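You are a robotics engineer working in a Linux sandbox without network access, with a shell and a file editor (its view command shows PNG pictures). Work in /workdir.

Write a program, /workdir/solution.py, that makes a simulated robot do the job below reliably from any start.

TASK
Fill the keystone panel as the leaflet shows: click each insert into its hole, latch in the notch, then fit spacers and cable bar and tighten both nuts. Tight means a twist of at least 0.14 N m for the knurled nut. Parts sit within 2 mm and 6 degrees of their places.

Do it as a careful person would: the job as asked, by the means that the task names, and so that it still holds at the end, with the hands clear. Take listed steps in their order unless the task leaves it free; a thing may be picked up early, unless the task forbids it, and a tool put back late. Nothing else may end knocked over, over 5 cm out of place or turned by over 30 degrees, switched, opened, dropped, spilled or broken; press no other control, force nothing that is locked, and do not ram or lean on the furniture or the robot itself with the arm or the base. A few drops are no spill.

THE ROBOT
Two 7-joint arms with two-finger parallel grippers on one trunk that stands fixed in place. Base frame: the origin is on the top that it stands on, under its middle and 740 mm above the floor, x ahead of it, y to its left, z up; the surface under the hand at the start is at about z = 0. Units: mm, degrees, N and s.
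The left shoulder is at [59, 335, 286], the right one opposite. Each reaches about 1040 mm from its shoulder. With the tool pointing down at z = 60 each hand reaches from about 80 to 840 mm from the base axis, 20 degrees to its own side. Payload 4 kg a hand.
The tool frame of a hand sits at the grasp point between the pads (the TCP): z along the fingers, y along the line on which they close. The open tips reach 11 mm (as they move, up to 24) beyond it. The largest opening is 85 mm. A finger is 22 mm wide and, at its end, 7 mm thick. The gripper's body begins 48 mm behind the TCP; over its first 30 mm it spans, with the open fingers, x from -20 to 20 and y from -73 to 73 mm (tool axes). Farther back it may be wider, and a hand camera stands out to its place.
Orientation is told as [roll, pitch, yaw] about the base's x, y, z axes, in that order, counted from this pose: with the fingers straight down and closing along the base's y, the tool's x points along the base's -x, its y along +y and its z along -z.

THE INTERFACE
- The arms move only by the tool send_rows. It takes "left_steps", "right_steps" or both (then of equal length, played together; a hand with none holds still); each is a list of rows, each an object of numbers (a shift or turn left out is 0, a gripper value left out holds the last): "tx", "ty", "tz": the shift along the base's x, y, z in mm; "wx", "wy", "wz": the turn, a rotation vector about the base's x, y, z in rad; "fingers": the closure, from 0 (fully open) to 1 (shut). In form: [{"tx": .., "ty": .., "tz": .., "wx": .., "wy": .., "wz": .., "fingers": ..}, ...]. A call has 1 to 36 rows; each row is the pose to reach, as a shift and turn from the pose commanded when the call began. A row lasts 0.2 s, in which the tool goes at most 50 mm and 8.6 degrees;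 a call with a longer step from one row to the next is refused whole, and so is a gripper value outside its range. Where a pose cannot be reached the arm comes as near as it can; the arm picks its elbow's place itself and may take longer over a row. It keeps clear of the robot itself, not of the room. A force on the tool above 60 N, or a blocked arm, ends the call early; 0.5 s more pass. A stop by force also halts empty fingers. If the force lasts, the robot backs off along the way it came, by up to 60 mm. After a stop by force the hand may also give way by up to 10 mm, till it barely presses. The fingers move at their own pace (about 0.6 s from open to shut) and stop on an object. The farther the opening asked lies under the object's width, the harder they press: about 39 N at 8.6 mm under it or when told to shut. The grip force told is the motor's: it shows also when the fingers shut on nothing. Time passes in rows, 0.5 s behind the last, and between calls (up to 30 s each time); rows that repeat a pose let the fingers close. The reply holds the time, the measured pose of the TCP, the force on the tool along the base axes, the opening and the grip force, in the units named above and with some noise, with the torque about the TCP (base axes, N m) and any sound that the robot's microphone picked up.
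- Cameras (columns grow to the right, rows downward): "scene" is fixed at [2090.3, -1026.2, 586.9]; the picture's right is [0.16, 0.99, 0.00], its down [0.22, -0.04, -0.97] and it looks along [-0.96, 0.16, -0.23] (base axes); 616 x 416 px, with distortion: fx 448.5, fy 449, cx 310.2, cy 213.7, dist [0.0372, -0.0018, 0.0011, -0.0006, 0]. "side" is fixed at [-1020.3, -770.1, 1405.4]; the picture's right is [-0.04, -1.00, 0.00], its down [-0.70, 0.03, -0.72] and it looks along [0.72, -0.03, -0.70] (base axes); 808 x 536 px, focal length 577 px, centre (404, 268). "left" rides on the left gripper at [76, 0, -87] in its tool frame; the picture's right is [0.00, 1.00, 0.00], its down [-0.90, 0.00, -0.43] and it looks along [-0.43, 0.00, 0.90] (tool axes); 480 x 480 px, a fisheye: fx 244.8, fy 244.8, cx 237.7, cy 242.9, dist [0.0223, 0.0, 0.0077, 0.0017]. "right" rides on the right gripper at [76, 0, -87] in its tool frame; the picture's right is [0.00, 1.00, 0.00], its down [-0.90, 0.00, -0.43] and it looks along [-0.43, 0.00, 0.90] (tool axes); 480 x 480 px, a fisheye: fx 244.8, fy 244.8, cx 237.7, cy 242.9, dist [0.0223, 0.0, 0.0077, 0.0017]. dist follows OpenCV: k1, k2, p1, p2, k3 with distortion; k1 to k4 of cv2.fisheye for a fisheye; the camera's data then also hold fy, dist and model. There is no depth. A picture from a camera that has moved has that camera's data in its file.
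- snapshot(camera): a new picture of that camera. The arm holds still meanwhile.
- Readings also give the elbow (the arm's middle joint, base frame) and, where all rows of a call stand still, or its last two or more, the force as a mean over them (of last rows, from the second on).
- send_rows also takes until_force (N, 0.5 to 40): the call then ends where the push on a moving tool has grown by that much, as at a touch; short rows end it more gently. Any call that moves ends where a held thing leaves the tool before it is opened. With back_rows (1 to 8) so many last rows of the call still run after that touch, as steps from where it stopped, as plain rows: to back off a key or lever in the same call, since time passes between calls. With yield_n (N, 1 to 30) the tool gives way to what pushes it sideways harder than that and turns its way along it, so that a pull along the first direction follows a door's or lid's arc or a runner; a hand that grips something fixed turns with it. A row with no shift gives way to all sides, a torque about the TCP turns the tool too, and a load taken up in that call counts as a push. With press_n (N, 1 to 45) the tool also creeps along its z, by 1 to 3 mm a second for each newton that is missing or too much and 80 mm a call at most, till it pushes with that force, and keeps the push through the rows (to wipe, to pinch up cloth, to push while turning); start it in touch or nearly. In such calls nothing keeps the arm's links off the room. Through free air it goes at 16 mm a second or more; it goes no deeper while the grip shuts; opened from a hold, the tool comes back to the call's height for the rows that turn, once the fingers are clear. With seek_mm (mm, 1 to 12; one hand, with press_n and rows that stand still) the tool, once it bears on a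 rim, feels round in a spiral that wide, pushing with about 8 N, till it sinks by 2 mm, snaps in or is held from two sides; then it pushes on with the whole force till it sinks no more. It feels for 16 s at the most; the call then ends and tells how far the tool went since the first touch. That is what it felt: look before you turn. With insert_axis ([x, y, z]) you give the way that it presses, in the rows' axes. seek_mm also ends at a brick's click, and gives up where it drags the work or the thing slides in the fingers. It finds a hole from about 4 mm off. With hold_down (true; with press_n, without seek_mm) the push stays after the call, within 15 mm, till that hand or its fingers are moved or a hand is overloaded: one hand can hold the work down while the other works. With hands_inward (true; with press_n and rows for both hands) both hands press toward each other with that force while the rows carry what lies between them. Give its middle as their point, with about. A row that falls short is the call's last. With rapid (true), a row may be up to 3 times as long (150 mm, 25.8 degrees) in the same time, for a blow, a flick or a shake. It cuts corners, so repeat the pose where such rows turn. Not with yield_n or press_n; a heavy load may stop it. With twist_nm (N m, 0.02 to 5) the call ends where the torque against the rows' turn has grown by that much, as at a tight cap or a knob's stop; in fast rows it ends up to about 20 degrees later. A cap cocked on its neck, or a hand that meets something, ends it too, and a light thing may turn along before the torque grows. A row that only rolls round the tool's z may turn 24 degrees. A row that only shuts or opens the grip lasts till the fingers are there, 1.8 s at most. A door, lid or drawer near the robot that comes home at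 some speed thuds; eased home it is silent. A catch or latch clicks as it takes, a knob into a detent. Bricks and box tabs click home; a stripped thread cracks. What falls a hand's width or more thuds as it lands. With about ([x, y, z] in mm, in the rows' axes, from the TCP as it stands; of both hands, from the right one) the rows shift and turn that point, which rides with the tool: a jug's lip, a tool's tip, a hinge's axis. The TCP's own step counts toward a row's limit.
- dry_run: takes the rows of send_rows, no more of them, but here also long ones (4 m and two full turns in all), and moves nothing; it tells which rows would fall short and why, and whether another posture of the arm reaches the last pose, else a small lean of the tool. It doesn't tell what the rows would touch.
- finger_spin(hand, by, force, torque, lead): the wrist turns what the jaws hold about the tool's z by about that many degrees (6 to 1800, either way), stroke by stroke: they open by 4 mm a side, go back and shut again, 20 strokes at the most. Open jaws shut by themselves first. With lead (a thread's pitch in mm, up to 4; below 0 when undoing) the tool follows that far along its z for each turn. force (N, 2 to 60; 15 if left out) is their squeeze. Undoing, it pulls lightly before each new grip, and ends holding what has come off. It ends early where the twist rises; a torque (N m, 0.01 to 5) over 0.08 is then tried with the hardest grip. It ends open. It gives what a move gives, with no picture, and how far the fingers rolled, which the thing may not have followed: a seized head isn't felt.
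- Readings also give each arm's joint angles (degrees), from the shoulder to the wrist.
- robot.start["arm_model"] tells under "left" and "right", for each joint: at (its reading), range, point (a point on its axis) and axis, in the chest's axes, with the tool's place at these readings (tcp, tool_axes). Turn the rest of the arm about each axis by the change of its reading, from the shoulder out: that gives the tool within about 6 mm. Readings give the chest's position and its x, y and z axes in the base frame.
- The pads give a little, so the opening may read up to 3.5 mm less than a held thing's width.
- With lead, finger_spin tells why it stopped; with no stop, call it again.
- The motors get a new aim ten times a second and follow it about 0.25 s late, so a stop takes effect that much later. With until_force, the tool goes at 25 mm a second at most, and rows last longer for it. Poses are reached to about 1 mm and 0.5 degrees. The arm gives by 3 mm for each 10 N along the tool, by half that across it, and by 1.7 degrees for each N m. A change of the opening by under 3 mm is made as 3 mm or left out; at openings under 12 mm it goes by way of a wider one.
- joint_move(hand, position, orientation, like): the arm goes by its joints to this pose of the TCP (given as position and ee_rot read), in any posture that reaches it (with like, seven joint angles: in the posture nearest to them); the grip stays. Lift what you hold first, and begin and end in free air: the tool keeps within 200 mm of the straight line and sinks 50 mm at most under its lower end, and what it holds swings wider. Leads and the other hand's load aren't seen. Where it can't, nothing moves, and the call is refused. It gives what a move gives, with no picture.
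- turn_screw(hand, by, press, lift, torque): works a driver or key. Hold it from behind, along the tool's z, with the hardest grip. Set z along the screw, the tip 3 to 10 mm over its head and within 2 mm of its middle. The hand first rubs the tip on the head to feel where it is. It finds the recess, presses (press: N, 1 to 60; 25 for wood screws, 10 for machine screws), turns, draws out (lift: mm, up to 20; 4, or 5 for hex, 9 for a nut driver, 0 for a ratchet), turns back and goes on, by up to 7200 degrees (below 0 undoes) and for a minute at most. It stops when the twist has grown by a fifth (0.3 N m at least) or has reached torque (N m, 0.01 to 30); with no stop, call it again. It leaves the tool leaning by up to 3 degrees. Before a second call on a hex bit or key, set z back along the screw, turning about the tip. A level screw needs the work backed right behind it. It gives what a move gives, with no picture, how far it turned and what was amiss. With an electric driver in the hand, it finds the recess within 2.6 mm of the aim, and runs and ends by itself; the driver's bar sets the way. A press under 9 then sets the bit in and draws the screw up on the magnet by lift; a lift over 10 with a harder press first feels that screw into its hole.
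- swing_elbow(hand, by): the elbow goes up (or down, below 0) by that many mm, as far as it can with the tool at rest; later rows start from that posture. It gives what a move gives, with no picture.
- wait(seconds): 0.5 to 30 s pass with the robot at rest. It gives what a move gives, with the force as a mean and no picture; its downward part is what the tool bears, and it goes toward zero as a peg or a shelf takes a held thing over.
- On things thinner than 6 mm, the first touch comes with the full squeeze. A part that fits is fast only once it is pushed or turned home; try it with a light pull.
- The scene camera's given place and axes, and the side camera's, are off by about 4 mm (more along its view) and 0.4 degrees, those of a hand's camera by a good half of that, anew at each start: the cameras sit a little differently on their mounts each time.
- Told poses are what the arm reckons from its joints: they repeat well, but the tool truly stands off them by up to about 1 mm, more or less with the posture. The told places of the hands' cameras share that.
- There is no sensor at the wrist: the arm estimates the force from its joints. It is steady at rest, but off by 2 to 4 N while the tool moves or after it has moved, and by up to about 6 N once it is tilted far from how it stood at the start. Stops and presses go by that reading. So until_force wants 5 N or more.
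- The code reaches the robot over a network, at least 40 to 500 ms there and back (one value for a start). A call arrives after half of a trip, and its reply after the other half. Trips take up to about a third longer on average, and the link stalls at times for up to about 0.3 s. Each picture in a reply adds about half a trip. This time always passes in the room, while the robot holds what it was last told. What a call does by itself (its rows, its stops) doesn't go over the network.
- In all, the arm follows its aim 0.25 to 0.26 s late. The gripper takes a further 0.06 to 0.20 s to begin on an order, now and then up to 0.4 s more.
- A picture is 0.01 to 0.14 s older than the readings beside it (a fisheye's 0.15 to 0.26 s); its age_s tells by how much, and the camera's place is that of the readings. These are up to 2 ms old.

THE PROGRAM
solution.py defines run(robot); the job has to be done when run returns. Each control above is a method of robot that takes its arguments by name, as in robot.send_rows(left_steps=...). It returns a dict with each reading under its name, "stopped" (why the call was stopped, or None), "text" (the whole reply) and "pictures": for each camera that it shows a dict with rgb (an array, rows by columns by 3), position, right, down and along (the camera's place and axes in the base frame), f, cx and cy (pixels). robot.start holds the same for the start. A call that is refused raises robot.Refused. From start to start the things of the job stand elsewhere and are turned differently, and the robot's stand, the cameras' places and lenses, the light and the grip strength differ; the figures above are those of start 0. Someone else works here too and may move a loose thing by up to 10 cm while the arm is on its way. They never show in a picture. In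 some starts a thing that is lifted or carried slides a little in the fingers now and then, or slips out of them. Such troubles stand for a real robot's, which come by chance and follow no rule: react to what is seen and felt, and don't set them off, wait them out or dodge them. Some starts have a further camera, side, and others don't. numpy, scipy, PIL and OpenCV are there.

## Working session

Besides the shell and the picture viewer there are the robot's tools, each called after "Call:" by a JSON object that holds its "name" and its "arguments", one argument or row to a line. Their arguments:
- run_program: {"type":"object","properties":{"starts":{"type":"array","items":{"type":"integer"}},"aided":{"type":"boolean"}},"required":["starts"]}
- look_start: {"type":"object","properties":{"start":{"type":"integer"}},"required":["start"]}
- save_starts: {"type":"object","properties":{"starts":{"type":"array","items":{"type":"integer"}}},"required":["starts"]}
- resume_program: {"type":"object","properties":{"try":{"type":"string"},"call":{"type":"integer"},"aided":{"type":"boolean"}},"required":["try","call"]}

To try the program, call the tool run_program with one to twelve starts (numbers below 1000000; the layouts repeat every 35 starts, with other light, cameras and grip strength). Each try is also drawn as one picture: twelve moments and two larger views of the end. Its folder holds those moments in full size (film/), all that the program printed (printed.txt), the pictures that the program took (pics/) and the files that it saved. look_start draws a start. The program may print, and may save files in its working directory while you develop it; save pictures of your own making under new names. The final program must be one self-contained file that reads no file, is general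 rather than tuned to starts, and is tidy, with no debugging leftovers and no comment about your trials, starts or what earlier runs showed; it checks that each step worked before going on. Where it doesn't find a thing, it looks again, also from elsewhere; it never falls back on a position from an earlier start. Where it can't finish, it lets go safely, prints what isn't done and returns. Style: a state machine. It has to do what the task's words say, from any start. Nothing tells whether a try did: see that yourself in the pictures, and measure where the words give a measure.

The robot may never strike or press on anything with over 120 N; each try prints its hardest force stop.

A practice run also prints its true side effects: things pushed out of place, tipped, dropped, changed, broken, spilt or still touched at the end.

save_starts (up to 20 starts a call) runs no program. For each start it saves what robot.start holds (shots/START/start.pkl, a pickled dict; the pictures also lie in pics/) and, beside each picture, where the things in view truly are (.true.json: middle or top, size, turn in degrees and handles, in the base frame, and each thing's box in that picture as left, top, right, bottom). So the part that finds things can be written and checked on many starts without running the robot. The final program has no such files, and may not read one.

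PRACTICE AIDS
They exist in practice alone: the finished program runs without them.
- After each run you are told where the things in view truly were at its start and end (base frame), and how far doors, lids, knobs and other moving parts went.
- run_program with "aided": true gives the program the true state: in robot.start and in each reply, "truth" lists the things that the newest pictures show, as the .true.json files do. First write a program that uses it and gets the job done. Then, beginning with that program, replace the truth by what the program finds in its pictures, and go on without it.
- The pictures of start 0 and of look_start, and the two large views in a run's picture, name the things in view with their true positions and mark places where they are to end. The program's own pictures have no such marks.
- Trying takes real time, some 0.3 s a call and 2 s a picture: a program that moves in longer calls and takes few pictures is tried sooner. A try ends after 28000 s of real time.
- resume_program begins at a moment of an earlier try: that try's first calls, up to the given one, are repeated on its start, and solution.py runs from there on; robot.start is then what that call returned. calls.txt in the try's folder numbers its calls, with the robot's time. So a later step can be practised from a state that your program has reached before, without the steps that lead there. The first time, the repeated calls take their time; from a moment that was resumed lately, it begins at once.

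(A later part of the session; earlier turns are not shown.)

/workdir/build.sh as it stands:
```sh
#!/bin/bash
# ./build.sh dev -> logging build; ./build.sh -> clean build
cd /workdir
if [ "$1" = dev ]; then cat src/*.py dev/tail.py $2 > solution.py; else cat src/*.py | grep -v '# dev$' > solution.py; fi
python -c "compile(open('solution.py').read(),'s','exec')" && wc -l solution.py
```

```bash
cd /workdir; sed -n 1,270p src/60_job.py
```

```text
# ---------------------------------------------------------------- the job

WORKING_GAP, CLICK_FORCES = 36, (18, 28, 37, 45)
NUT_TORQUE, NUT_LEAD = 0.22, 0.8
MOST_MOVES, MOST_SETBACKS, MOST_TROUBLES = 16, 9, 40
ANY_OUTCOME = range(UPSIDE_DOWN + 1)


class State(Enum):
    PREPARE = auto()
    FIND_PANEL = auto()
    SURVEY = auto()
    CHOOSE = auto()
    LOCATE = auto()
    PLAN = auto()
    PICK = auto()
    SET_DOWN = auto()
    ALIGN = auto()
    CLICK = auto()
    SLIP_ON = auto()
    TIGHTEN = auto()
    CHECK = auto()
    PRESS = auto()
    RECOVER = auto()
    LEAVE = auto()
    DONE = auto()


@dataclass(eq=False)
class Part:
    kind: Kind
    seat: tuple                     # in the panel frame
    step: int                       # parts of the same step may be fitted in any order
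    pose: Pose = None               # None while it is not known
    fitted: bool = False
    outcomes: range = ANY_OUTCOME   # those that would be a gain over its last move
    spent: set = field(default_factory=set)     # the arms that cannot get at it where it is
    moves: int = 0
    presses: int = 0
    setbacks: int = 0


def leaflet_parts():
    """What the leaflet puts where."""
    return [Part(kind, (x, 0, 15), 0) for kind, x in zip(INSERT_KINDS, HOLE_XS)] \
        + [Part(SPACER_KIND, (x, 0, PLATE_TOP), 1) for x in STUD_XS] + [Part(BAR_KIND, (0, 0, 56), 2)] \
        + [Part(NUT_KIND, (x, 0, 62), 3) for x in STUD_XS]


class Job:
    """The state machine. Each state is the method of its name, and gives the next state."""

    def __init__(self, robot):
        self.robot, self.parts = robot, leaflet_parts()
        self.arms = {side: Arm(robot, side) for side in SHOULDERS}
        self.arm, self.panel, self.surveys, self.surveyed, self.disproved = self.arms["right"], None, 0, False, []
        self.due = self.part = self.move = self.goal = None
        self.views, self.idle_push, self.troubles = [], 0.0, 0

    def run(self):
        state = State.PREPARE
        while state is not State.DONE:
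            trace(self, state)  # dev
            try:
                state = getattr(self, state.name.lower())()
            except (Trouble, self.robot.Refused) as trouble:
                print(f"{state.name}: {trouble}")
                self.troubles += 1
                state = State.DONE if state is State.LEAVE else State.RECOVER
        missing = [part.kind.name for part in self.parts if not part.fitted]
        print("Not done: " + ", ".join(missing) if missing else "The panel is filled and both nuts are tight.")

    # ------------------------------------------------------------ what is known

    def seat_of(self, part):
        return self.panel @ Pose(p=part.seat)

    def boxes(self, without=None):
        """Everything that the hand has to keep clear of."""
        if self.panel is None:
            return ROBOT_BOXES + [Box((-2000, 2000), (-2000, 2000), (0, 275))]
        boxes = fixed_boxes(self.panel) + [part.kind.box(part.pose, 0.3 if part.fitted else 2.5)
                                           for part in self.parts if part.pose and part is not without]
        return boxes if self.surveyed else boxes + [Box((-480, 480), (-250, 170), (0, 60), self.panel)]

    @property
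    def room(self):
        return Room(self.boxes())

    def screens(self, without=None):
        """What may hide things in a picture."""
        fixed = [box.placed(self.panel) for box in [BOARD, LEAFLET] + HOLDER + PEGS] + ROBOT_BOXES
        return Room(fixed + [part.kind.box(part.pose) for part in self.parts if part.pose and part is not without])

    def balanced(self, view, without=None):
        others = [part for part in self.parts if part.pose and part is not without]
        return view.balanced(self.panel, [(np.vstack([part.kind.box(part.pose, 1).pieces(45) for part in others]),
                                           set().union(*(part.kind.shape.palette for part in others)))] if others else ())

    def look_at(self, target, distance, without=None, **wishes):
        """A list with one view of the target, or an empty one."""
        self.arm.untwist(self.room)
        view = self.arm.look_at(target, self.room, self.screens(without), distance, **wishes)
        return [self.balanced(view, without)] if view else []

    def calibrate(self):
        """Finds how the camera sits on the hand, from views of the panel with the hand turned several ways."""
        views, first = [], np.sign(self.arm.wound)
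        for wound, x, distance in ((100, 50, 175), (100, -50, 115), (30, -50, 175), (0, 50, 115), (-30, 0, 215),
                                   (-100, -50, 175), (-100, 50, 115)):
            views += self.look_at(self.panel([x, 25, 50]), distance, wound=wound * first, slant=15, unlike=views[-1:])
        screens = self.screens()
        panel = fit(views, FRAME, self.panel, (5, 5, 0.1, 0.02, 0.02, 3), (10, 7, 4, 3, 3, 3), screens,
                    mount_spreads=(3, 3, 3, 0.4, 0.4, 0.4)) if len(views) > 3 else None
        if panel is None or edge_support(views, FRAME, panel, screens)[0] < 0.3:
            raise Trouble(f"the {self.arm.side} camera does not make out the panel")
        log('calibrated', self.arm.side, len(views), panel.p, round(panel.yaw, 2), views[0].mount.p - CAMERA_MOUNT.p, edge_support(views, FRAME, panel, screens))  # dev
        self.panel = Pose(turn(z=panel.yaw), panel.p * [1, 1, 0])
        self.arm.mount, self.arm.calibrated = views[0].mount, True

    def work_with(self, side):
        """Makes that arm the working one; the other waits at its own side."""
        if side != self.arm.side:
            self.arm.park(self.room)
            self.arm = self.arms[side]
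        if not self.arm.calibrated:
            self.calibrate()

    # ------------------------------------------------------------ finding things

    def prepare(self):
        """Raises both hands over all that stands on the table, and swings the left one out of the way."""
        for arm in self.arms.values():
            if arm.stance[2] < 315:
                arm.lift(320 - arm.stance[2])
            arm.set_gap(WORKING_GAP)
        self.arms["left"].park(self.room)
        self.arm.untwist(self.room)
        return State.FIND_PANEL

    def find_panel(self):
        for stance in ((440, -200, 320, -90, 0), (520, -330, 320, -130, 0), (400, -60, 320, -90, 0),
                       (440, -560, 320, -180, 0)):
            self.arm.go(np.array(stance, float), self.room)
            view = self.arm.look()
            panel = spot_panel(view)
            panel = fit([view.balanced(panel)], FRAME, panel, (5, 5, 0.1, 0.1, 0.1, 3), (5, 3, 3))
            log('panel', panel.p, round(panel.yaw, 1), edge_support([view], FRAME, panel))  # dev
            if edge_support([view], FRAME, panel)[0] > 0.38:
                self.panel = panel
                return State.SURVEY
        raise Trouble("the panel was not found")

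    def survey(self):
        """Looks the board and its surroundings over for all the parts that are still loose."""
        loose, views, self.surveyed = [part for part in self.parts if not part.fitted], [], False
        small = [part for part in loose if part.kind is not BAR_KIND]
        self.work_with("right")
        shift = np.array([35 * ((self.surveys + 1) % 3 - 1), 0, 0])
        self.surveys += 1
        for xs, ys, slant in ((range(-280, 281, 140), (-40, 100), 0), (range(-360, 361, 180), (-140, 60), 20)):
            for part in loose:
                part.pose, part.spent = None, set()
            stops = [(x, ys[0], 26) for x in xs] + [(x, ys[1], 26) for x in xs[::-1]]
            for stop in self.panel(stops + shift):
                views += self.look_at(stop, 220, slant=slant)
            if len(views) < 3:
                raise Trouble("the arm finds no places to look from")
            for part in set(loose) - set(small):
                part.pose = find_bar([self.balanced(view) for view in views], self.panel, self.screens())
            poses = find_small_parts([self.balanced(view) for view in views], self.panel, [part.kind for part in small],
                                     self.screens(), self.disproved)
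            for part, pose in zip(small, poses):
                part.pose = pose
            if all(part.pose for part in loose):
                break
        for first, second in zip(small, small[1:]):
            if first.kind is second.kind and second.pose and (first.pose.p - second.pose.p) @ self.panel.R[:, 0] > 0:
                first.pose, second.pose = second.pose, first.pose
        log('survey', len(views), [(part.kind.name[:3], part.pose and tuple(self.panel.inverse(part.pose(part.kind.middle)).round().astype(int).tolist())) for part in loose])  # dev
        self.surveyed = True
        return State.CHOOSE

    def choose(self):
        """Takes on the next part of the present step.

        Parts close to the panel go first, while there is still room, and one that has given trouble waits.
        """
        pending = [part for part in self.parts if not part.fitted]
        pending = [part for part in pending if part.step == pending[0].step
                   and part.moves < MOST_MOVES and part.setbacks < MOST_SETBACKS]
        if not pending:
            return State.LEAVE
        if not any(part.pose for part in pending):
            for part in pending:
                part.setbacks += 2
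            return State.SURVEY
        self.due = self.part = min((part for part in pending if part.pose), key=lambda part: (
            part.setbacks // 3, np.any(np.abs(self.panel.inverse(part.pose.p)[:2]) > (110, 65))))
        return State.LOCATE

    def locate(self):
        """Tells from close views how the part lies."""
        part, kind, screens = self.part, self.part.kind, self.screens(self.part)
        self.work_with(self.arm.side)
        spot, self.views, sighting = part.pose(kind.middle), [], None
        for count, along in enumerate((-70, 70, 0, -70, 70), 1):
            target = part.pose(kind.middle + [along * (kind is BAR_KIND), 0, 0])
            self.views += self.look_at(target, 125, part, slant=30, unlike=self.views)
            if len(self.views) < count:
                break
            if count >= 3:
                sighting = identify(self.views, kind, spot, self.panel, screens) if kind is not BAR_KIND \
                    else refitted(self.views, kind, part.pose, (4, 4, 2, 1, 1, 2), screens)
                log('sighting', sighting_text(self, sighting))  # dev
                if sighting.fill < 0 or sighting.lead > 45 and sighting.edges > 0.36:
                    break
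        if sighting is None:
            part.spent.add(self.arm.side)
            return State.PLAN
        if sighting.fill < 0.2 or sighting.edges < 0.25:
            self.disproved.append((kind, spot))
            raise Trouble(f"the {kind.name} is not where it was last seen")
        part.pose = sighting.pose
        return State.PLAN

    def options(self, part):
        """Yields the moves that the arms might make with the part, the best first."""
        arm_costs = {"right": 0.0, "left": 8.0} if self.arm.side == "right" else {"right": 2.0, "left": 1.5}
        barred, sides = {FITTED} if part is not self.due else set(), set(SHOULDERS) - part.spent
        gains = set(part.outcomes)
        for outcomes, thorough in ((gains, False), (set(ANY_OUTCOME) - gains, False), (set(ANY_OUTCOME), True)):
            planner = Planner(part.kind, self.seat_of(part), self.panel, self.boxes(part), arm_costs, thorough)
            yield from planner.moves(part.pose, outcomes - barred, sides)

    def plan(self):
        """Settles on the best move that an arm can really make, and goes above the part."""
        part, arm, room = self.part, self.arm, self.room
        arm.untwist(room)
        for count, move in enumerate(itertools.islice(self.options(part), 30)):
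            if move.side != arm.side and count == 0:
                log('change to', move.side, move_text(move))  # dev
                part.moves += 1
                self.work_with(move.side)
                return State.LOCATE
            if move.side == arm.side:
                way = arm.way_to(move.above_pick, room, [move.pick, move.above_pick, move.way, move.place], move.opening)
                if way is not None:
                    log('move', move_text(move))  # dev
                    self.move = move
                    part.moves += 1
                    arm.set_gap(move.opening)
                    arm.follow(way, room)
                    return State.PICK
        if arm.side not in part.spent:
            part.spent.add(arm.side)
            return State.PLAN
        print(f"There is no way to take the {part.kind.name} for now.")
        part.setbacks, part.spent = part.setbacks + 3, set()
        return self.clear_round(part)

    def clear_round(self, part):
        """Takes on a part of a later step that stands in the way, if there is one."""
        for other in self.parts:
            if other.step > self.due.step and other.pose and other.kind is not BAR_KIND and other.setbacks < 3 \
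                    and np.linalg.norm(other.pose(other.kind.middle) - part.pose(part.kind.middle)) < 70:
                self.part = other
                return State.LOCATE
```

```bash
cd /workdir; sed -n 270,506p src/60_job.py; cat dev/tail.py
```

```text
                return State.LOCATE
        return State.CHOOSE

    # ------------------------------------------------------------ handling a part

    def pick(self):
        """Looks once more, takes the part and lifts it."""
        arm, part, kind, move = self.arm, self.part, self.part.kind, self.move
        view, screens = self.balanced(arm.look(), part), self.screens(part)
        sighting = judge([view], kind, part.pose, patches_of([view], kind, part.pose), screens)
        if sighting.fill < -0.2 and sighting.edges < 0.2 and part.setbacks < 3:
            log('last look', round(sighting.fill, 2), round(sighting.edges, 2))  # dev
            raise Trouble(f"the {kind.name} has moved")
        pose = fit_part([view, view] + self.views, kind, part.pose, (1, 1, 0.5, 1, 1, 2), (3, 3), screens)
        move.pick[:3] += pose(kind.middle) - part.pose(kind.middle)
        log('last look', pose(kind.middle) - part.pose(kind.middle), round(sighting.fill, 2), round(sighting.edges, 2))  # dev
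        if arm.lower(move.pick) > 2:
            raise Trouble(f"the fingers met something at the {kind.name}")
        arm.set_gap(0)
        log('grip', arm.gap, round(move.width, 1), (arm.stance - move.pick)[:3])  # dev
        if arm.gap < 6 or abs(arm.gap - move.width) > (3.5 if move.outcome == FITTED else 8):
            raise Trouble(f"the fingers did not close on the {kind.name} as planned")
        move.width = arm.gap
        move.held = Pose(p=arm.tool.inverse(move.pick[:3]) * [1, 0, 1]) @ move.held
        if move.outcome == FITTED:
            move.held = self.in_hand(self.balanced(arm.look(), part), (1, 0.7, 0.1, 0.3, 0.7, 0.7))
        part.pose, part.spent, arm.load = None, set(), [kind.box(move.held)]
        arm.lift(move.above_pick[2] - arm.stance[2])
        return State.ALIGN if move.outcome == FITTED else State.SET_DOWN

    def in_hand(self, view, spreads):
        """Where the view shows the part in the hand."""
        pose = fit_part([view], self.part.kind, view.tool @ self.move.held, spreads, (5, 3, 3), self.screens(self.part),
                        view.tool.R)
        log('in hand', held_text(self, view, pose))  # dev
        return view.tool.inverse @ pose

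    def holds(self):
        return bool(self.arm.load) and self.arm.gap > 0.5 * self.move.width

    def carry(self, goal):
        self.arm.go(goal, self.room)
        if not self.holds():
            raise Trouble(f"the {self.part.kind.name} slipped out of the fingers")

    def release(self, height):
        """Lets go of the part and rises from it."""
        arm = self.arm
        arm.ease(self.idle_push)
        self.part.pose, arm.load = arm.tool @ self.move.held, []
        arm.set_gap(self.move.opening)
        arm.lift(height)

    def set_down(self):
        """Stands or lays the part down, to take it anew from there."""
        part, move = self.part, self.move
        self.carry(move.above_place)
        self.idle_push = self.arm.push
        left = self.arm.lower(raised(move.place, -0.5), 7)
        log('set down', round(left, 1), round(self.arm.push - self.idle_push, 1))  # dev
        self.surveyed &= bool(left < 9)
        if left > (40 if move.undone else 9):
            raise Trouble(f"something is in the way of the {part.kind.name}")
        self.release(move.above_place[2] - self.arm.stance[2] + 10)
        part.outcomes = ANY_OUTCOME if move.undone else range(move.outcome)
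        return State.SURVEY if not self.surveyed else State.LOCATE if part is self.due else State.CHOOSE

    def aim(self, panel):
        """The stance that puts the part, as it is held, into its seat."""
        move, seat = self.move, panel @ Pose(p=self.part.seat)
        stance = move.place if self.part.kind.is_round else stance_of(seat @ move.held.inverse)
        if abs(wrap(stance[3] - move.place[3])) > 90:
            stance = stance_of(seat @ Pose(turn(z=180)) @ move.held.inverse)
        return stances_with(move.held.p, seat.p, *stance[3:])

    def align(self):
        """Brings the part just above its hole or stud, by a picture that shows both."""
        arm, part, kind, move = self.arm, self.part, self.part.kind, self.move
        depth = kind.mouth - part.seat[2]
        self.carry(move.above_place)
        if arm.lower(raised(self.aim(self.panel), depth + 8)) > 3:
            self.surveyed = False
            raise Trouble(f"something is in the way of the {kind.name}")
        view = self.balanced(arm.look())
        held = self.in_hand(view, (1.5, 0.3, 1.5, 0.3, 5, 0.5))
        if np.linalg.norm(held.p - move.held.p) > 1.2 or held.angle_to(move.held) > 3:
            raise Trouble(f"the {kind.name} slid in the fingers")
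        screens = Room([other.kind.box(other.pose) for other in self.parts if other.pose] + [kind.box(view.tool @ held)])
        panel = fit([view], FRAME, self.panel, (1.5, 1.5, 0.1, 0.02, 0.02, 0.5), (4, 3, 3), screens, part.seat)
        log('panel', panel(part.seat) - self.panel(part.seat), round(wrap(panel.yaw - self.panel.yaw), 2), np.array(edge_support([view], FRAME, panel, screens)))  # dev
        self.goal, self.idle_push = self.aim(panel), arm.push
        for height in (4, 2):
            arm.slide(raised(self.goal, depth + height), 1.5)
        log('aimed', wrap(arm.stance - self.goal - [0, 0, depth, 0, 0]))  # dev
        return {NUT_KIND: State.TIGHTEN, SPACER_KIND: State.SLIP_ON, BAR_KIND: State.SLIP_ON}.get(kind, State.CLICK)

    def height(self):
        """How far the held part is above its seat."""
        return self.arm.stance[2] - self.goal[2]

    def enter(self):
        """Feeds the part into its hole or onto its stud, feeling round for it where it bears on the rim."""
        arm, depth = self.arm, self.part.kind.mouth - self.part.seat[2]
        for _ in range(2):
            if self.height() > depth - 2 and arm.push - self.idle_push < 5:
                arm.slide(raised(self.goal, depth - 6), 1.0, until_force=9)
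                log('entered', round(depth - self.height(), 1), round(arm.push - self.idle_push, 1), (arm.stance - self.goal)[:2])  # dev
        if self.height() > depth - 2:
            arm.send([{}] * 3, press_n=10, seek_mm=3, insert_axis=[0, 0, -1])
            log('sought', round(depth - self.height(), 1), (arm.stance - self.goal)[:2], arm.reply['stopped'])  # dev
            self.goal[:2] = arm.stance[:2]
        if self.height() > depth - 2 or not self.holds():
            raise Trouble(f"the {self.part.kind.name} does not go in")

    def click(self):
        """Pushes an insert home."""
        arm = self.arm
        arm.sounds = ""
        self.enter()
        for force in CLICK_FORCES:
            if "snap" not in arm.sounds:
                arm.send([{}] * 4, press_n=force, insert_axis=[0, 0, -1])
                log('pushed', round(self.height(), 1), round(arm.push - self.idle_push, 1), arm.sounds)  # dev
        if "snap" not in arm.sounds and self.height() > 0.5:
            raise Trouble(f"the {self.part.kind.name} does not click in")
        self.release(35)
        return State.CHECK

    def slip_on(self):
        """Lets a spacer or the bar down the studs."""
        self.enter()
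        if self.arm.lower(raised(self.goal, -1), 12) > 3.5:
            raise Trouble(f"the {self.part.kind.name} does not go down")
        log('down', round(self.height(), 1), round(self.arm.push - self.idle_push, 1))  # dev
        self.release(45)
        return State.CHECK

    def tighten(self):
        """Sets a nut on its stud and spins it down until it is tight."""
        arm = self.arm
        arm.slide(raised(self.goal, 3.5), 0.7, until_force=6)
        log('nut on', round(self.height(), 1), round(arm.push - self.idle_push, 1), (arm.stance - self.goal)[:2])  # dev
        if not self.holds():
            raise Trouble("the nut slipped out of the fingers")
        arm.ease(self.idle_push)
        self.part.pose, arm.load, arm.sounds = self.seat_of(self.part), [], ""
        for height in (3, 1, 1, 1, 1):
            stop = arm.note(self.robot.finger_spin(hand=arm.side, by=1800, force=15, torque=NUT_TORQUE, lead=NUT_LEAD))
            log('spin', round(self.height(), 1), arm.reply.get('fingers rolled'), arm.gap, stop, arm.sounds, arm.reading('torque'))  # dev
            if stop or arm.gap < self.move.width:
                break
            arm.lift(height - self.height())
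        arm.lift(35)
        if "torque" not in str(stop):
            raise Trouble("the nut did not come tight")
        return State.CHECK

    def check(self):
        """Looks whether the part sits in its seat."""
        part, kind, seat, screens = self.part, self.part.kind, self.seat_of(self.part), self.screens(self.part)
        part.pose, views, sighting = seat, [], None
        spreads = (1.5, 1.5, 2, 5, 5, 3) if kind in INSERT_KINDS else (1, 1, 2, 1, 1, 1)
        for along in (-80, 80, -80, 80):
            views += self.look_at(seat(1.8 * kind.middle + [along * (kind is BAR_KIND), 0, 0]), 120, part, slant=25,
                                  unlike=views)
            if len(views) > 1:
                sighting = refitted(views, kind, seat, spreads, screens)
                off = np.linalg.norm(sighting.pose(kind.middle) - seat(kind.middle))
                log('check', sighting_text(self, sighting), round(off, 1), round(difference(kind, sighting.pose, seat), 1))  # dev
                if sighting.edges > 0.3 and off < 2 and difference(kind, sighting.pose, seat) < 4.5:
                    part.fitted = True
                    return State.CHOOSE
        if sighting and sighting.edges < 0.25:
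            part.pose = None
            raise Trouble(f"the {kind.name} is not in its seat")
        if not kind.is_round and part.presses < 2:
            return State.PRESS
        print(f"The {kind.name} may sit askew.")
        part.fitted = True
        return State.CHOOSE

    def press(self):
        """Presses a part that stands proud or askew down with the shut fingertips."""
        arm, part = self.arm, self.part
        part.presses += 1
        stance = stances_with(TIP_POINT, self.seat_of(part)(2 * part.kind.middle), *self.goal[3:])
        arm.go(raised(stance, 30), self.room)
        arm.set_gap(0)
        self.idle_push = arm.push
        arm.lower(raised(stance, 3))
        arm.slide(raised(stance, -12), 1.0, until_force=25)
        log('pressed', round(arm.stance[2] - stance[2], 1), round(arm.push - self.idle_push, 1), arm.sounds)  # dev
        arm.ease(self.idle_push)
        arm.lift(35)
        arm.set_gap(self.move.opening)
        return State.CHECK

    # ------------------------------------------------------------ when something went wrong, and at the end

    def recover(self):
        """Puts a held part back where it came from, or backs away with an empty hand and looks round anew."""
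        arm, part, move = self.arm, self.part, self.move
        if self.troubles > (MOST_TROUBLES if self.panel else 2):
            return State.LEAVE
        arm.note(self.robot.wait(seconds=0.5))
        if self.panel is None:
            return State.PREPARE
        if part and not part.fitted:
            part.setbacks += 1
        if self.holds():
            arm.ease(self.idle_push)
            arm.lift(max(move.above_place[2] - arm.stance[2], 10))
            if arm.twisted or move.undone:
                arm.straighten(self.room)
            move.place, move.above_place, move.undone = move.pick, move.above_pick, True
            return State.SET_DOWN
        arm.load = []
        if arm.gap < 30:
            arm.set_gap(max(arm.gap + 8, 20))
        if arm.stance[2] < 85:
            arm.lift(95 - arm.stance[2])
        return State.SURVEY

    def leave(self):
        """Lets go safely and takes the hand away from the work."""
        arm = self.arm
        if self.holds():
            self.idle_push = arm.push
            arm.lower(raised(arm.stance, -arm.tool(TIP_POINT)[2]), 7)
            self.release(40)
        if arm.stance[2] < 160:
            arm.lift(170 - arm.stance[2])
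        return State.DONE


def run(robot):
    Job(robot).run()


import time as _time
LEVEL = 1
_LOG = open('log.txt', 'w')
np.set_printoptions(precision=2, suppress=True, linewidth=220)
_JOB = [None]
def log(*a, level=1):
    print('   ', *a, file=_LOG, flush=True)
_print = print
def print(*a, **k):
    if 'file' not in k: _print('!!', *a, file=_LOG, flush=True)
    _print(*a, **k)
class Counted:
    def __init__(self, robot):
        self.robot, self.calls, self.pics, self.truth, self.clock = robot, 0, 0, {}, 0
    def __getattr__(self, name):
        f = getattr(self.robot, name)
        if name in ('start', 'Refused'): return f
        def g(**k):
            self.calls += 1
            if self.calls > 2600: raise SystemError('too many calls')
            r = f(**k)
            self.clock = r.get('clock', self.clock)
            if name == 'snapshot':
                self.pics += 1
                t = r.get('truth'); self.truth = (t['things'] if isinstance(t, dict) else t) or []
            return r
        return g
def trace(job, state):
    r = job.robot
    print(f"{state.name} {job.part.kind.name if job.part else ''} call {r.calls} pic {r.pics} t {r.clock} cpu {_time.process_time():.0f} {job.arm.side} J{job.arm.reading('joint angles').round().astype(int)}", file=_LOG, flush=True)
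def true_one(job, p):
    ts = [t for t in job.robot.truth or [] if job.part.kind.name.split()[-1] in t['name']]
    if not ts: return ''
    t = min(ts, key=lambda t: np.linalg.norm(t['centre'] - p))
    return f" err {(p - t['centre']).round(1)} true tilt {t['tilt']} yaw {t['yaw']}"
def sighting_text(job, s):
    m = s.pose(job.part.kind.middle)
    return f"{job.panel.inverse(m).round(1)} tilt {angle_between(s.pose.R[:, 2], UP):.0f} yaw {s.pose.yaw:.0f} e {s.edges:.2f} f {s.fill:.2f} lead {s.lead:.0f}" + true_one(job, m)
def move_text(m):
    return f"{m.side} out {m.outcome} pick {m.pick.round()} place {m.place.round()} w {m.width:.0f} o {m.opening:.0f} c {m.cost:.1f}"
def held_text(job, view, pose):
    h, old = view.tool.inverse @ pose, job.move.held
    return f"d {h.p - old.p} rot {np.degrees(Rotation.from_matrix(h.R @ old.R.T).as_rotvec())} e {np.array(edge_support([view], job.part.kind.shape, pose, job.screens(job.part)))}" + true_one(job, pose(job.part.kind.middle))
def run(robot):
    job = Job(Counted(robot))
    job.run()
    _print(f'calls {job.robot.calls} pics {job.robot.pics} t {job.robot.clock} cpu {_time.process_time():.0f}')
```

```bash
cd /workdir; ./build.sh dev; nproc; cat dev/t_plan.py; cat dev/t_ways.py; cat dev/brief.py; ls runs | tail -30
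```

```text
2050 solution.py
2
import json
exec(open('/workdir/dev/load.py').read())
def layout(s):
    th={}
    for f in glob.glob(f'/workdir/shots/{s}/pics/*.true.json'):
        for t in json.load(open(f))['things']: th[(t['name'],tuple(t['centre']))]=t
    T=list(th.values());b=[t for t in T if t['name']=='panel work board'][0]
    P=Pose(turn(z=b['yaw']),[*b['centre'][:2],0])@Pose(p=(0,-62,0))
    by=lambda n:[t for t in T if t['name']==n]
    jacks=by('panel jack');up=[t for t in jacks if np.linalg.norm(P.inverse(t['centre'])[:2]-[-140,74])<3];rest=[t for t in jacks if t not in up]
    np.random.seed(s);np.random.shuffle(rest);rest+=[None]*5
    order=[rest[0],rest[1],up[0],by('coax coupler')[0],rest[2],rest[3],rest[4],by('blanking insert')[0]]+by('bar spacer')+by('cable bar')+by('knurled nut')
    kinds=INSERT_KINDS+[SPACER_KIND]*2+[BAR_KIND]+[NUT_KIND]*2
    seats=[(x,0,15) for x in HOLE_XS]+[(x,0,16) for x in STUD_XS]+[(0,0,56)]+[(x,0,62) for x in STUD_XS]
    out=[]
    for k,t,seat in zip(kinds,order,seats):
        if t is None: continue
        if t['tilt']==0: R=turn(z=t['yaw'])
        elif k.is_round: R=turn(y=t['tilt'],z=t['yaw']+(78 if t['tilt']<60 and t['yaw']<0 else -95))
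        else: R=turn(y=t['tilt'],z=t['yaw']+(-10 if t['tilt']>100 else -172))@turn(z=180)
        if t['tilt']==180 and not k.is_round: R=turn(z=t['yaw'])@turn(x=180)
        c=np.array(t['centre'],float)
        if t['tilt'] in(0,90,92,180) and k is not BAR_KIND and not(t['tilt']==90 and 13<c[2]<19): c[2]=ground_height(P,c)+drop(k,R)
        out.append([k,about_middle(k,R,c),P@Pose(p=seat)])
    return P,out
if __name__=='__main__':
  for s in eval(sys.argv[1]):
    P,parts=layout(s);side='right';o=f'{s}:';t0=time.time();n=0
    for part in parts:
        k,pose,seat=part;o+=f' {k.name[:3]}'
        boxes=fixed_boxes(P)+[q[0].box(q[1],0.5 if q[1] is q[2] else 2) for q in parts if q is not part]
        rest=4
        for i in range(5):
            t1=time.time();ac={"right": 0.0, "left": 8.0} if side == "right" else {"right": 2.0, "left": 1.5}
            m=next(Planner(k,seat,P,boxes,ac).moves(pose,range(rest)),None)
            if m is None: o+='T';m=next(Planner(k,seat,P,boxes,ac,True).moves(pose,range(4)),None)
            if time.time()-t1>4: o+=f'<{time.time()-t1:.0f}s>'
            if m is None: o+=f'[NONE {P.inverse(pose(k.middle)).round()}]';break
            n+=1;side=m.side;rest=m.outcome
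            o+=f"[{'L' if side=='left' else ''}{m.outcome}"+(f" {m.pick[4]:.0f}>{m.place[4]:.0f}" if m.outcome or m.pick[4] else '')+(f' c{m.cost:.0f}' if m.cost>(8 if m.outcome else 3) else '')+']'
            pose=tool_pose(m.place)@m.held
            if m.outcome==0: break
            if k is NUT_KIND and m.outcome==LYING:
                R=turn(y=90,z=heading(pose.R[:,2]));pose=about_middle(k,R,pose(k.middle)*[1,1,0]+UP*(14+drop(k,R)))
        part[1]=seat
    print(o.replace('[0]',''),n,f'{time.time()-t0:.0f}s',flush=True)
exec(open('/workdir/dev/t_plan.py').read().split("if __name__")[0])
def fk(model,J):
    R=np.eye(3);t=np.zeros(3)
    for at,q,pt,ax in zip(model['at'],J,model['point'],model['axis']):
        r=Rotation.from_rotvec(np.radians(q-at)*np.array(ax)).as_matrix();pt=np.array(pt)
        t=R@(pt-r@pt)+t;R=R@r
    return Pose(R@np.array(model['tool_axes']).T,R@np.array(model['tcp'])+t+[0,0,285.7])
M=pickle.load(open('/workdir/shots/14/start.pkl','rb'))['arm_model']
if __name__=='__main__':
  for s,side,J in ((14,'left',[89,62,33,52,-25,59,-20]),(25,'left',[78,72,27,39,-5,31,-30]),(30,'left',[68,72,44,32,-33,72,-33]),(24,'right',[137,37,14,138,22,30,-161]),(14,'right',[0,-55,-119,128,-17,57,-119])):
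    P,parts=layout(s);room=Room(fixed_boxes(P)+[q[0].box(q[1],2.5) for q in parts])
    st=stance_of(fk(M[side],J));w=winding(side,st);b=PARKING[side]
    goal=np.r_[SHOULDERS[side]+turn(z=b)@[450,0,25],b+180+np.clip(w,-110,110),0]
    h=Hand(side,40);t=time.time();n=len(list(itertools.islice(ways(h,room,st,goal,w),2)));print(s,side,st.round(),'templates',n,f'{time.time()-t:.1f}s')
    t=time.time()
    for way in itertools.islice(detours(h,room,st,goal,w),2):
        a=Posture(side,way);print('  detour',len(way),f'{time.time()-t:.1f}s z {way[:,2].min():.0f}..{way[:,2].max():.0f} len {a.length.max():.0f} lean {a.lean.min():.0f} bend {a.bend.max():.0f} clear {h.clearance(room,way).min():.0f}',wrap(way[0]-st).round(),wrap(way[-1]-goal).round())
    print('  ',f'{time.time()-t:.1f}s')
"""python dev/brief.py RUN : the unusual lines of each try's log"""
import glob,sys,re,os
for d in sorted(glob.glob(f'/workdir/runs/{sys.argv[1]}*'),key=lambda s:int(s.split('start')[1])):
    L=open(d+'/log.txt').read().splitlines();s=int(d.split('start')[1]);state='';out=[];dry=0;n={}
    for i,l in enumerate(L):
        if l[:1].isupper(): state=l;n[l.split()[0]]=n.get(l.split()[0],0)+1
        w=l.split()
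        if not w: continue
        if w[0]=='dry': dry+=1
        if l.startswith('!!') and 'is filled' not in l or w[0] in('sought','pressed','straightened'): out.append(f'  {i+1}: {" ".join(state.split()[:6])[:40]} | {l.strip()[:150]}')
    print(f'start {s} (layout {s%35}) {"OK" if any("is filled" in l for l in L) else "FAILED"} dry {dry} surveys {n.get("SURVEY")} picks {n.get("PICK")} changes {sum("change to" in l for l in L)} |',' '.join(state.split()[-20:]).split('call')[-1].split('J[')[0])
    print('\n'.join(out[:int(sys.argv[2]) if len(sys.argv)>2 else 8]),end='\n' if out else '')
017_start9
018_start21
019_start10
019_start12
019_start14
019_start16
019_start21
019_start22
019_start24
019_start25
019_start28
019_start30
019_start5
019_start7
020_start14
021_start105
021_start106
021_start108
021_start109
021_start111
021_start113
021_start116
021_start117
021_start119
021_start129
021_start130
021_start135
022_start111
023_start129
024_start129
```

```bash
cd /workdir; cat src/26_parts.py src/28_survey.py
```

```text
# ---------------------------------------------------------------- telling how a part lies

class Patch:
    """A square of a view round a point, seen straight on, with the gains of a shape's paints."""

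    def __init__(self, view, shape, point, size, step):
        self.shape, self.eye, self.point, self.step = shape, view.camera.p, point, step
        sight = unit(point - self.eye)
        right = unit(np.cross(view.camera.R[:, 1], sight))
        self.axes = np.array([np.cross(sight, right), right])
        steps = np.arange(-(size // (2 * step)), size // (2 * step) + 1) * step
        points = point + grid(steps, steps).reshape(len(steps), -1, 2) @ self.axes
        self.rays = unit(points - self.eye)
        self.gains, _ = view.gains(points, shape.palette)

    def paints(self, pose, border=0):
        rays = self.rays[border:len(self.rays) - border, border:len(self.rays) - border]
        faces = self.shape.cast(pose.inverse(self.eye), rays.reshape(-1, 3) @ pose.R)[1]
        return self.shape.paints_at(pose)[faces].reshape(rays.shape[:2])

    def gain(self, pose):
        """The summed gain of the posed shape, and the area that it covers."""
        paints = self.paints(pose)
        return (sum(gain[paints == paint].sum() for paint, gain in self.gains.items()) * self.step ** 2,
                np.sum(paints != "") * self.step ** 2)

    def shifted_gains(self, pose, shifts, border):
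        """The summed gain of the posed shape for each of the shifts."""
        paints = self.paints(pose, border)
        total = sum(cv2.matchTemplate(gain.astype(np.float32), np.float32(paints == paint), cv2.TM_CCORR)
                    for paint, gain in self.gains.items())
        return pick(total, np.clip(border + shifts @ self.axes[::-1].T / self.step, 0, 2 * border)) * self.step ** 2


def attitudes(kind, leaning):
    """The ways that a part can rest on level ground, or lean on something."""
    if kind.is_round:
        tilts = (25, 65, 115, 150) if leaning else (0, 46, 90, 180) if kind is NUT_KIND else (0, 90)
        return [turn(y=tilt, z=yaw) for tilt in tilts for yaw in (range(0, 360, 20) if tilt % 180 else [0])]
    if leaning:
        lies = [(tilt, roll) for tilt in (25, 58, 122, 155) for roll in (0, 90, 180, 270)] \
            + [(90, roll) for roll in range(30, 360, 30) if roll % 90]
    else:
        lies = [(0, 0), (180, 0), (90, 0), (90, 90), (90, 180), (90, 270)]
    return [turn(y=tilt, z=yaw) @ turn(z=roll) for tilt, roll in lies for yaw in range(0, 360, 20)]


def drop(kind, attitude):
    """How high a part's middle is above its lowest point."""
    return -((kind.shape.points - kind.middle) @ attitude[2]).min()


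def about_middle(kind, attitude, middle):
    return Pose(attitude, middle - attitude @ kind.middle)


@dataclass
class Sighting:
    pose: Pose
    score: float
    edges: float
    fill: float
    lead: float = np.inf


def first_guesses(views, kind, spot, panel, leaning, count):
    """The poses near the spot in which the part's colours best match the views."""
    step, border = 1.6, 9
    size = np.linalg.norm(kind.size) + 2 * border * step
    patches = [Patch(view, kind.shape, spot, size, step) for view in views]
    places = spot + grid(np.arange(-12, 12.1, 1.5), np.arange(-12, 12.1, 1.5), [0])
    levels = sorted(set(ground_height(panel, spot + grid((-16, 0, 16), (-16, 0, 16), [0]))))
    if leaning:
        levels = np.unique(np.r_[levels, levels[0] + 4])
    guesses = []
    for attitude in attitudes(kind, leaning):
        middles = np.vstack([places * [1, 1, 0] + UP * (level + drop(kind, attitude)) for level in levels])
        pose = about_middle(kind, attitude, spot)
        gains = sum(patch.shifted_gains(pose, middles - spot, border) for patch in patches)
        guesses.append((gains.max(), about_middle(kind, attitude, middles[gains.argmax()])))
    chosen = []
    for _, pose in sorted(guesses, key=lambda guess: -guess[0]):
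        if len(chosen) < count and all(difference(kind, pose, other) > 28 for other in chosen):
            chosen.append(pose)
    return chosen


def difference(kind, a, b):
    """The angle between two poses of a part, apart from what its symmetry hides."""
    if not kind.is_round:
        return a.angle_to(b)
    angle = angle_between(a.R[:, 2], b.R[:, 2])
    return min(angle, 180 - angle) if kind is SPACER_KIND else angle


def patches_of(views, kind, pose):
    size = np.linalg.norm(kind.size) + 12
    return [Patch(view, kind.shape, pose(kind.middle), size, max(0.8, size / 120)) for view in views]


def judge(views, kind, pose, patches, screens):
    gain, area = np.sum([patch.gain(pose) for patch in patches], axis=0)
    edges, _ = edge_support(views, kind.shape, pose, screens)
    return Sighting(pose, gain / len(views) + 600 * edges, edges, gain / max(area, 1))


def fit_part(views, kind, pose, spreads, reaches=(7, 4, 3), screens=None, axes=np.eye(3)):
    return fit(views, kind.shape, pose, spreads, reaches, screens, kind.middle, axes)


def refitted(views, kind, pose, spreads, screens):
    pose = fit_part(views, kind, pose, spreads, screens=screens)
    return judge(views, kind, pose, patches_of(views, kind, pose), screens)


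RESTING, FREE = (4, 4, 0.6, 1.5, 1.5, 15), (4, 4, 4, 15, 15, 15)


def identify(views, kind, spot, panel, screens=None, roughly=False):
    """How a part near the spot lies, and by what score that leads the next best reading of the views."""
    sightings = []
    for leaning in (False, True):
        poses = first_guesses(views, kind, spot, panel, leaning, 2 if roughly else 6)
        if not leaning:
            patches = patches_of(views, kind, poses[0])
        for pose in poses:
            pose = fit_part(views, kind, pose, FREE if leaning else RESTING, (4, 3) if roughly else (7, 4, 3), screens)
            sightings.append(judge(views, kind, pose, patches, screens))
            sightings[-1].score += 0 if leaning else 25
        if roughly:
            break
        best = max(sightings, key=lambda sighting: sighting.score)
        freed = fit_part(views, kind, best.pose, FREE, screens=screens)
        sightings.append(judge(views, kind, freed, patches, screens))
        if freed.angle_to(best.pose) < 7 and best.edges > 0.33 and best.fill > 0.3:
            break
    best = max(sightings, key=lambda sighting: sighting.score)
    rivals = [other.score for other in sightings if difference(kind, best.pose, other.pose) > 25]
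    return replace(best, lead=best.score - max(rivals, default=0))


# ---------------------------------------------------------------- finding the parts

def paint_maps(views, panel, places, paints, heights):
    """For each paint: how strongly the views agree that it stands over each of the places."""
    ground, maps = ground_height(panel, places)[..., None] * UP, {}
    for height in heights:
        points = places + ground + height * UP
        sums, weights = {paint: 0.0 for paint in paints}, 0.05
        for view in views:
            offsets = view.camera.p - points
            weight = np.clip(2.2 - np.hypot(offsets[..., 0], offsets[..., 1]) / offsets[..., 2] * 1.5, 0, 1)
            near = weight > 0
            if near.any():
                gains, seen = view.gains(points[near], paints)
                weight[near] *= seen
                weights = weights + weight
                for paint in paints:
                    spread = np.zeros(weight.shape)
                    spread[near] = gains[paint]
                    sums[paint] = sums[paint] + spread * weight
        for paint in paints:
            blurred = cv2.GaussianBlur((sums[paint] - 0.05) / weights, (0, 0), 1.5)
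            maps[paint] = np.maximum(maps.get(paint, -np.inf), blurred)
    return maps


def peaks(strength, places, count):
    """The places of the highest peaks, at least 20 mm apart."""
    strength, found = strength.copy(), []
    while len(found) < count and strength.max() > 0.1:
        found.append(places.reshape(-1, 3)[strength.argmax()])
        strength[np.linalg.norm(places - found[-1], axis=-1) < 20] = -np.inf
    return found


SURVEY_STEP = 2.5


def survey_places(panel):
    xs, ys = np.arange(-480, 481, SURVEY_STEP), np.arange(-250, 200, SURVEY_STEP)
    return panel(grid(xs, ys, [0]).reshape(len(xs), -1, 3))


def views_of(views, spot, count):
    """The views that show the spot best."""
    views = [view for view in views if view.shows(view.project(spot + grid((-12, 12), (-12, 12), [0]))).all()]
    return sorted(views, key=lambda view: np.linalg.norm((view.camera.p - spot) * [1.5, 1.5, 1]))[:count]


def find_bar(views, panel, screens):
    """The cable bar's pose, or None."""
    places = survey_places(panel)
    strength = np.maximum(paint_maps(views, panel, places, ["pale"], (6, 15))["pale"], -0.3).astype(np.float32)
    steps = np.arange(-50, 51) * SURVEY_STEP
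    offsets, matches = grid(steps, steps, [0]).reshape(len(steps), -1, 3), {}
    for yaw in range(-90, 90, 2):
        along, across, _ = np.abs(np.moveaxis(offsets @ turn(z=yaw), -1, 0))
        strip = np.float32((along < 122) & (across < 7))
        match = cv2.filter2D(strength, -1, strip / strip.sum())
        matches[match.max()] = yaw, places.reshape(-1, 3)[match.argmax()]
    yaw, place = matches[max(matches)]
    sightings = []
    for height in (BAR_REST_TOP, ground_height(panel, place)):
        pose = Pose(panel.R @ turn(z=yaw), place + UP * height)
        near = views_of(views, pose.p, 5)
        if near:
            pose = fit_part(near, BAR_KIND, pose, (8, 8, 1, 0.5, 0.5, 3), (9, 6, 4, 3), screens)
            sightings.append(judge(near, BAR_KIND, pose, patches_of(near, BAR_KIND, pose), screens))
    best = max(sightings, key=lambda sighting: sighting.score, default=None)
    return best.pose if best and best.edges > 0.25 else None


def find_small_parts(views, panel, kinds, screens, disproved):
    """A pose or None for each of the kinds. Pairs of kind and place that a close look has disproved come last."""
    places = survey_places(panel)
    paints = {kind.paint for kind in kinds}
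    maps = paint_maps(views, panel, places, paints - {"pale"}, [12]) \
        | paint_maps(views, panel, places, paints & {"pale"}, (8, 15, 28))
    claims = []
    for kind in set(kinds):
        count = sum(other.paint == kind.paint for other in kinds) + {"pale": 3, "black": 2}.get(kind.paint, 0)
        for place in peaks(maps[kind.paint], places, count):
            spot = place + UP * (ground_height(panel, place) + 10)
            near = views_of(views, spot, 4)
            if near:
                sighting = identify(near, kind, spot, panel, screens, roughly=True)
                sighting.score -= 1000 * sum(other is kind and np.linalg.norm(sighting.pose(kind.middle) - where) < 15
                                             for other, where in disproved)
                claims.append((kind, sighting))
    poses, taken = [None] * len(kinds), []
    for kind, sighting in sorted(claims, key=lambda claim: -claim[1].score):
        middle = sighting.pose(kind.middle)
        vacant = [k for k, other in enumerate(kinds) if other is kind and poses[k] is None]
        log('claim', kind.name, panel.inverse(middle).round(), round(sighting.score), round(sighting.edges, 2), round(sighting.fill, 2), level=2)  # dev
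        if vacant and sighting.fill > 0.1 and all(np.linalg.norm((middle - other)[:2]) > 15 for other in taken):
            poses[vacant[0]] = sighting.pose
            taken.append(middle)
    return poses
```

```bash
cd /workdir; (OMP_NUM_THREADS=1 python dev/t_plan.py "[14,24,25,30,13,15,17,18,19,20,23,26,27,29,31,32,33,34]" > /tmp/plan_a.txt 2>&1 &) ; grep -n "!!" runs/021_start117/log.txt; grep -n -B14 -A6 "no way to take the green" runs/021_start117/log.txt | sed 's/row [0-9, ]* (row/(row/' | cut -c1-230 | head -70
```

```text
89:!! PICK: the fingers did not close on the green jack as planned
129:!! There is no way to take the green jack for now.
269:!! LOCATE: the blanking insert is not where it was last seen
294:!! LOCATE: the blanking insert is not where it was last seen
319:!! LOCATE: the blanking insert is not where it was last seen
362:!! There is no way to take the green jack for now.
368:!! LOCATE: the blanking insert is not where it was last seen
419:!! ALIGN: the blanking insert slid in the fingers
581:!! The panel is filled and both nuts are tight.
115-    claim spacer [38. 13. 34.] 109 0.23 -0.11
116-    claim nut [-104.  -68.    8.] 75 0.1 -0.04
117-    claim coax coupler [ 104. -106.   17.] 56 0.12 -0.07
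118-    claim coax coupler [60. 14. 31.] 48 0.14 -0.12
119-    claim coax coupler [23. 14. 31.] 43 0.12 -0.13
120-    claim spacer [ 100. -108.   20.] -4 0.08 -0.18
121-    claim coax coupler [-103.  -67.   17.] -107 0.13 -0.41
122-    claim spacer [-91. -55.   7.] -314 0.13 -0.9
123-    survey 10 [('gre', (-76, -59, 9)), ('yel', (-141, 74, 31)), ('coa', (27, 74, 31)), ('ora', (-201, -65, 12)), ('red', (217, -66, 9)), ('pur', (-325, -28, 9)), ('bla', (-104, -66, 11)), ('spa', (103, -51, 20)), ('spa', (308,
124-CHOOSE green jack call 204 pic 48 t 365.7 cpu 42 right J[ 82  19   5 122  21  38 -94]
125-LOCATE green jack call 204 pic 48 t 365.7 cpu 42 right J[ 82  19   5 122  21  38 -94]
126-    sighting [-75.9 -59.1   8.8] tilt 90 yaw -50 e 0.57 f 1.43 lead 151
127-PLAN green jack call 213 pic 51 t 391.3 cpu 43 right J[ 26  40 -14 109  13  58  -4]
128-PLAN green jack call 213 pic 51 t 391.3 cpu 50 right J[ 26  40 -14 109  13  58  -4]
129:!! There is no way to take the green jack for now.
130-CHOOSE green jack call 213 pic 51 t 391.3 cpu 55 right J[ 26  40 -14 109  13  58  -4]
131-LOCATE yellow jack call 213 pic 51 t 391.3 cpu 55 right J[ 26  40 -14 109  13  58  -4]
132-    sighting [-140.3   73.2   31.4] tilt 1 yaw 12 e 0.59 f 1.34 lead 195
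133-PLAN yellow jack call 222 pic 54 t 416.4 cpu 56 right J[ 40  35 -23 117  28  45   8]
134-    move right out 0 pick [330. -26.  61. 192.   0.] place [ 434. -100.   61.  180.    0.] w 20 o 32 c 0.4
135-PICK yellow jack call 225 pic 54 t 424.1 cpu 56 right J[ 44  31  -6 111   5  38 -42]
--
348-    claim nut [  2. -31.   9.] 247 0.33 0.08
349-    claim spacer [-38. -31.   6.] 230 0.36 -0.02
350-    claim spacer [212. 122.  34.] 215 0.14 0.3
351-    claim spacer [-20. -31.   7.] 214 0.32 -0.01
352-    claim nut [310.  37.  10.] 210 0.17 0.27
353-    claim spacer [-13. -30.   7.] 174 0.28 -0.03
354-    claim spacer [ 102. -109.   20.] 91 0.13 -0.03
355-    claim blanking insert [-101.  -67.   10.] -2647 0.2 0.42
356-    survey 20 [('gre', (-76, -59, 9)), ('bla', (-101, -67, 10)), ('spa', (104, -51, 20)), ('spa', (309, 37, 20)), ('cab', (1, 136, 26)), ('nut', (101, -110, 8)), ('nut', (215, 124, 22))]
357-CHOOSE blanking insert call 674 pic 164 t 1141.7 cpu 102 right J[ 68  16  -8 124   3  40  42]
358-LOCATE green jack call 674 pic 164 t 1141.7 cpu 102 right J[ 68  16  -8 124   3  40  42]
359-    sighting [-75.5 -59.1   8.9] tilt 90 yaw -49 e 0.54 f 1.40 lead 209
360-PLAN green jack call 683 pic 167 t 1158.7 cpu 103 right J[ 34  39  28 116 -32  58   1]
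361-PLAN green jack call 683 pic 167 t 1158.7 cpu 110 right J[ 34  39  28 116 -32  58   1]
362:!! There is no way to take the green jack for now.
363-CHOOSE green jack call 683 pic 167 t 1158.7 cpu 113 right J[ 34  39  28 116 -32  58   1]
364-LOCATE blanking insert call 683 pic 167 t 1158.7 cpu 113 right J[ 34  39  28 116 -32  58   1]
365-    sighting [-101.5  -67.2   10.9] tilt 177 yaw -70 e 0.21 f 0.64 lead 14
366-    sighting [-100.5  -66.3    9.5] tilt 3 yaw 113 e 0.19 f 0.62 lead 23
367-    sighting [-100.3  -66.4    9.4] tilt 4 yaw 115 e 0.17 f 0.58 lead 14
368-!! LOCATE: the blanking insert is not where it was last seen
```

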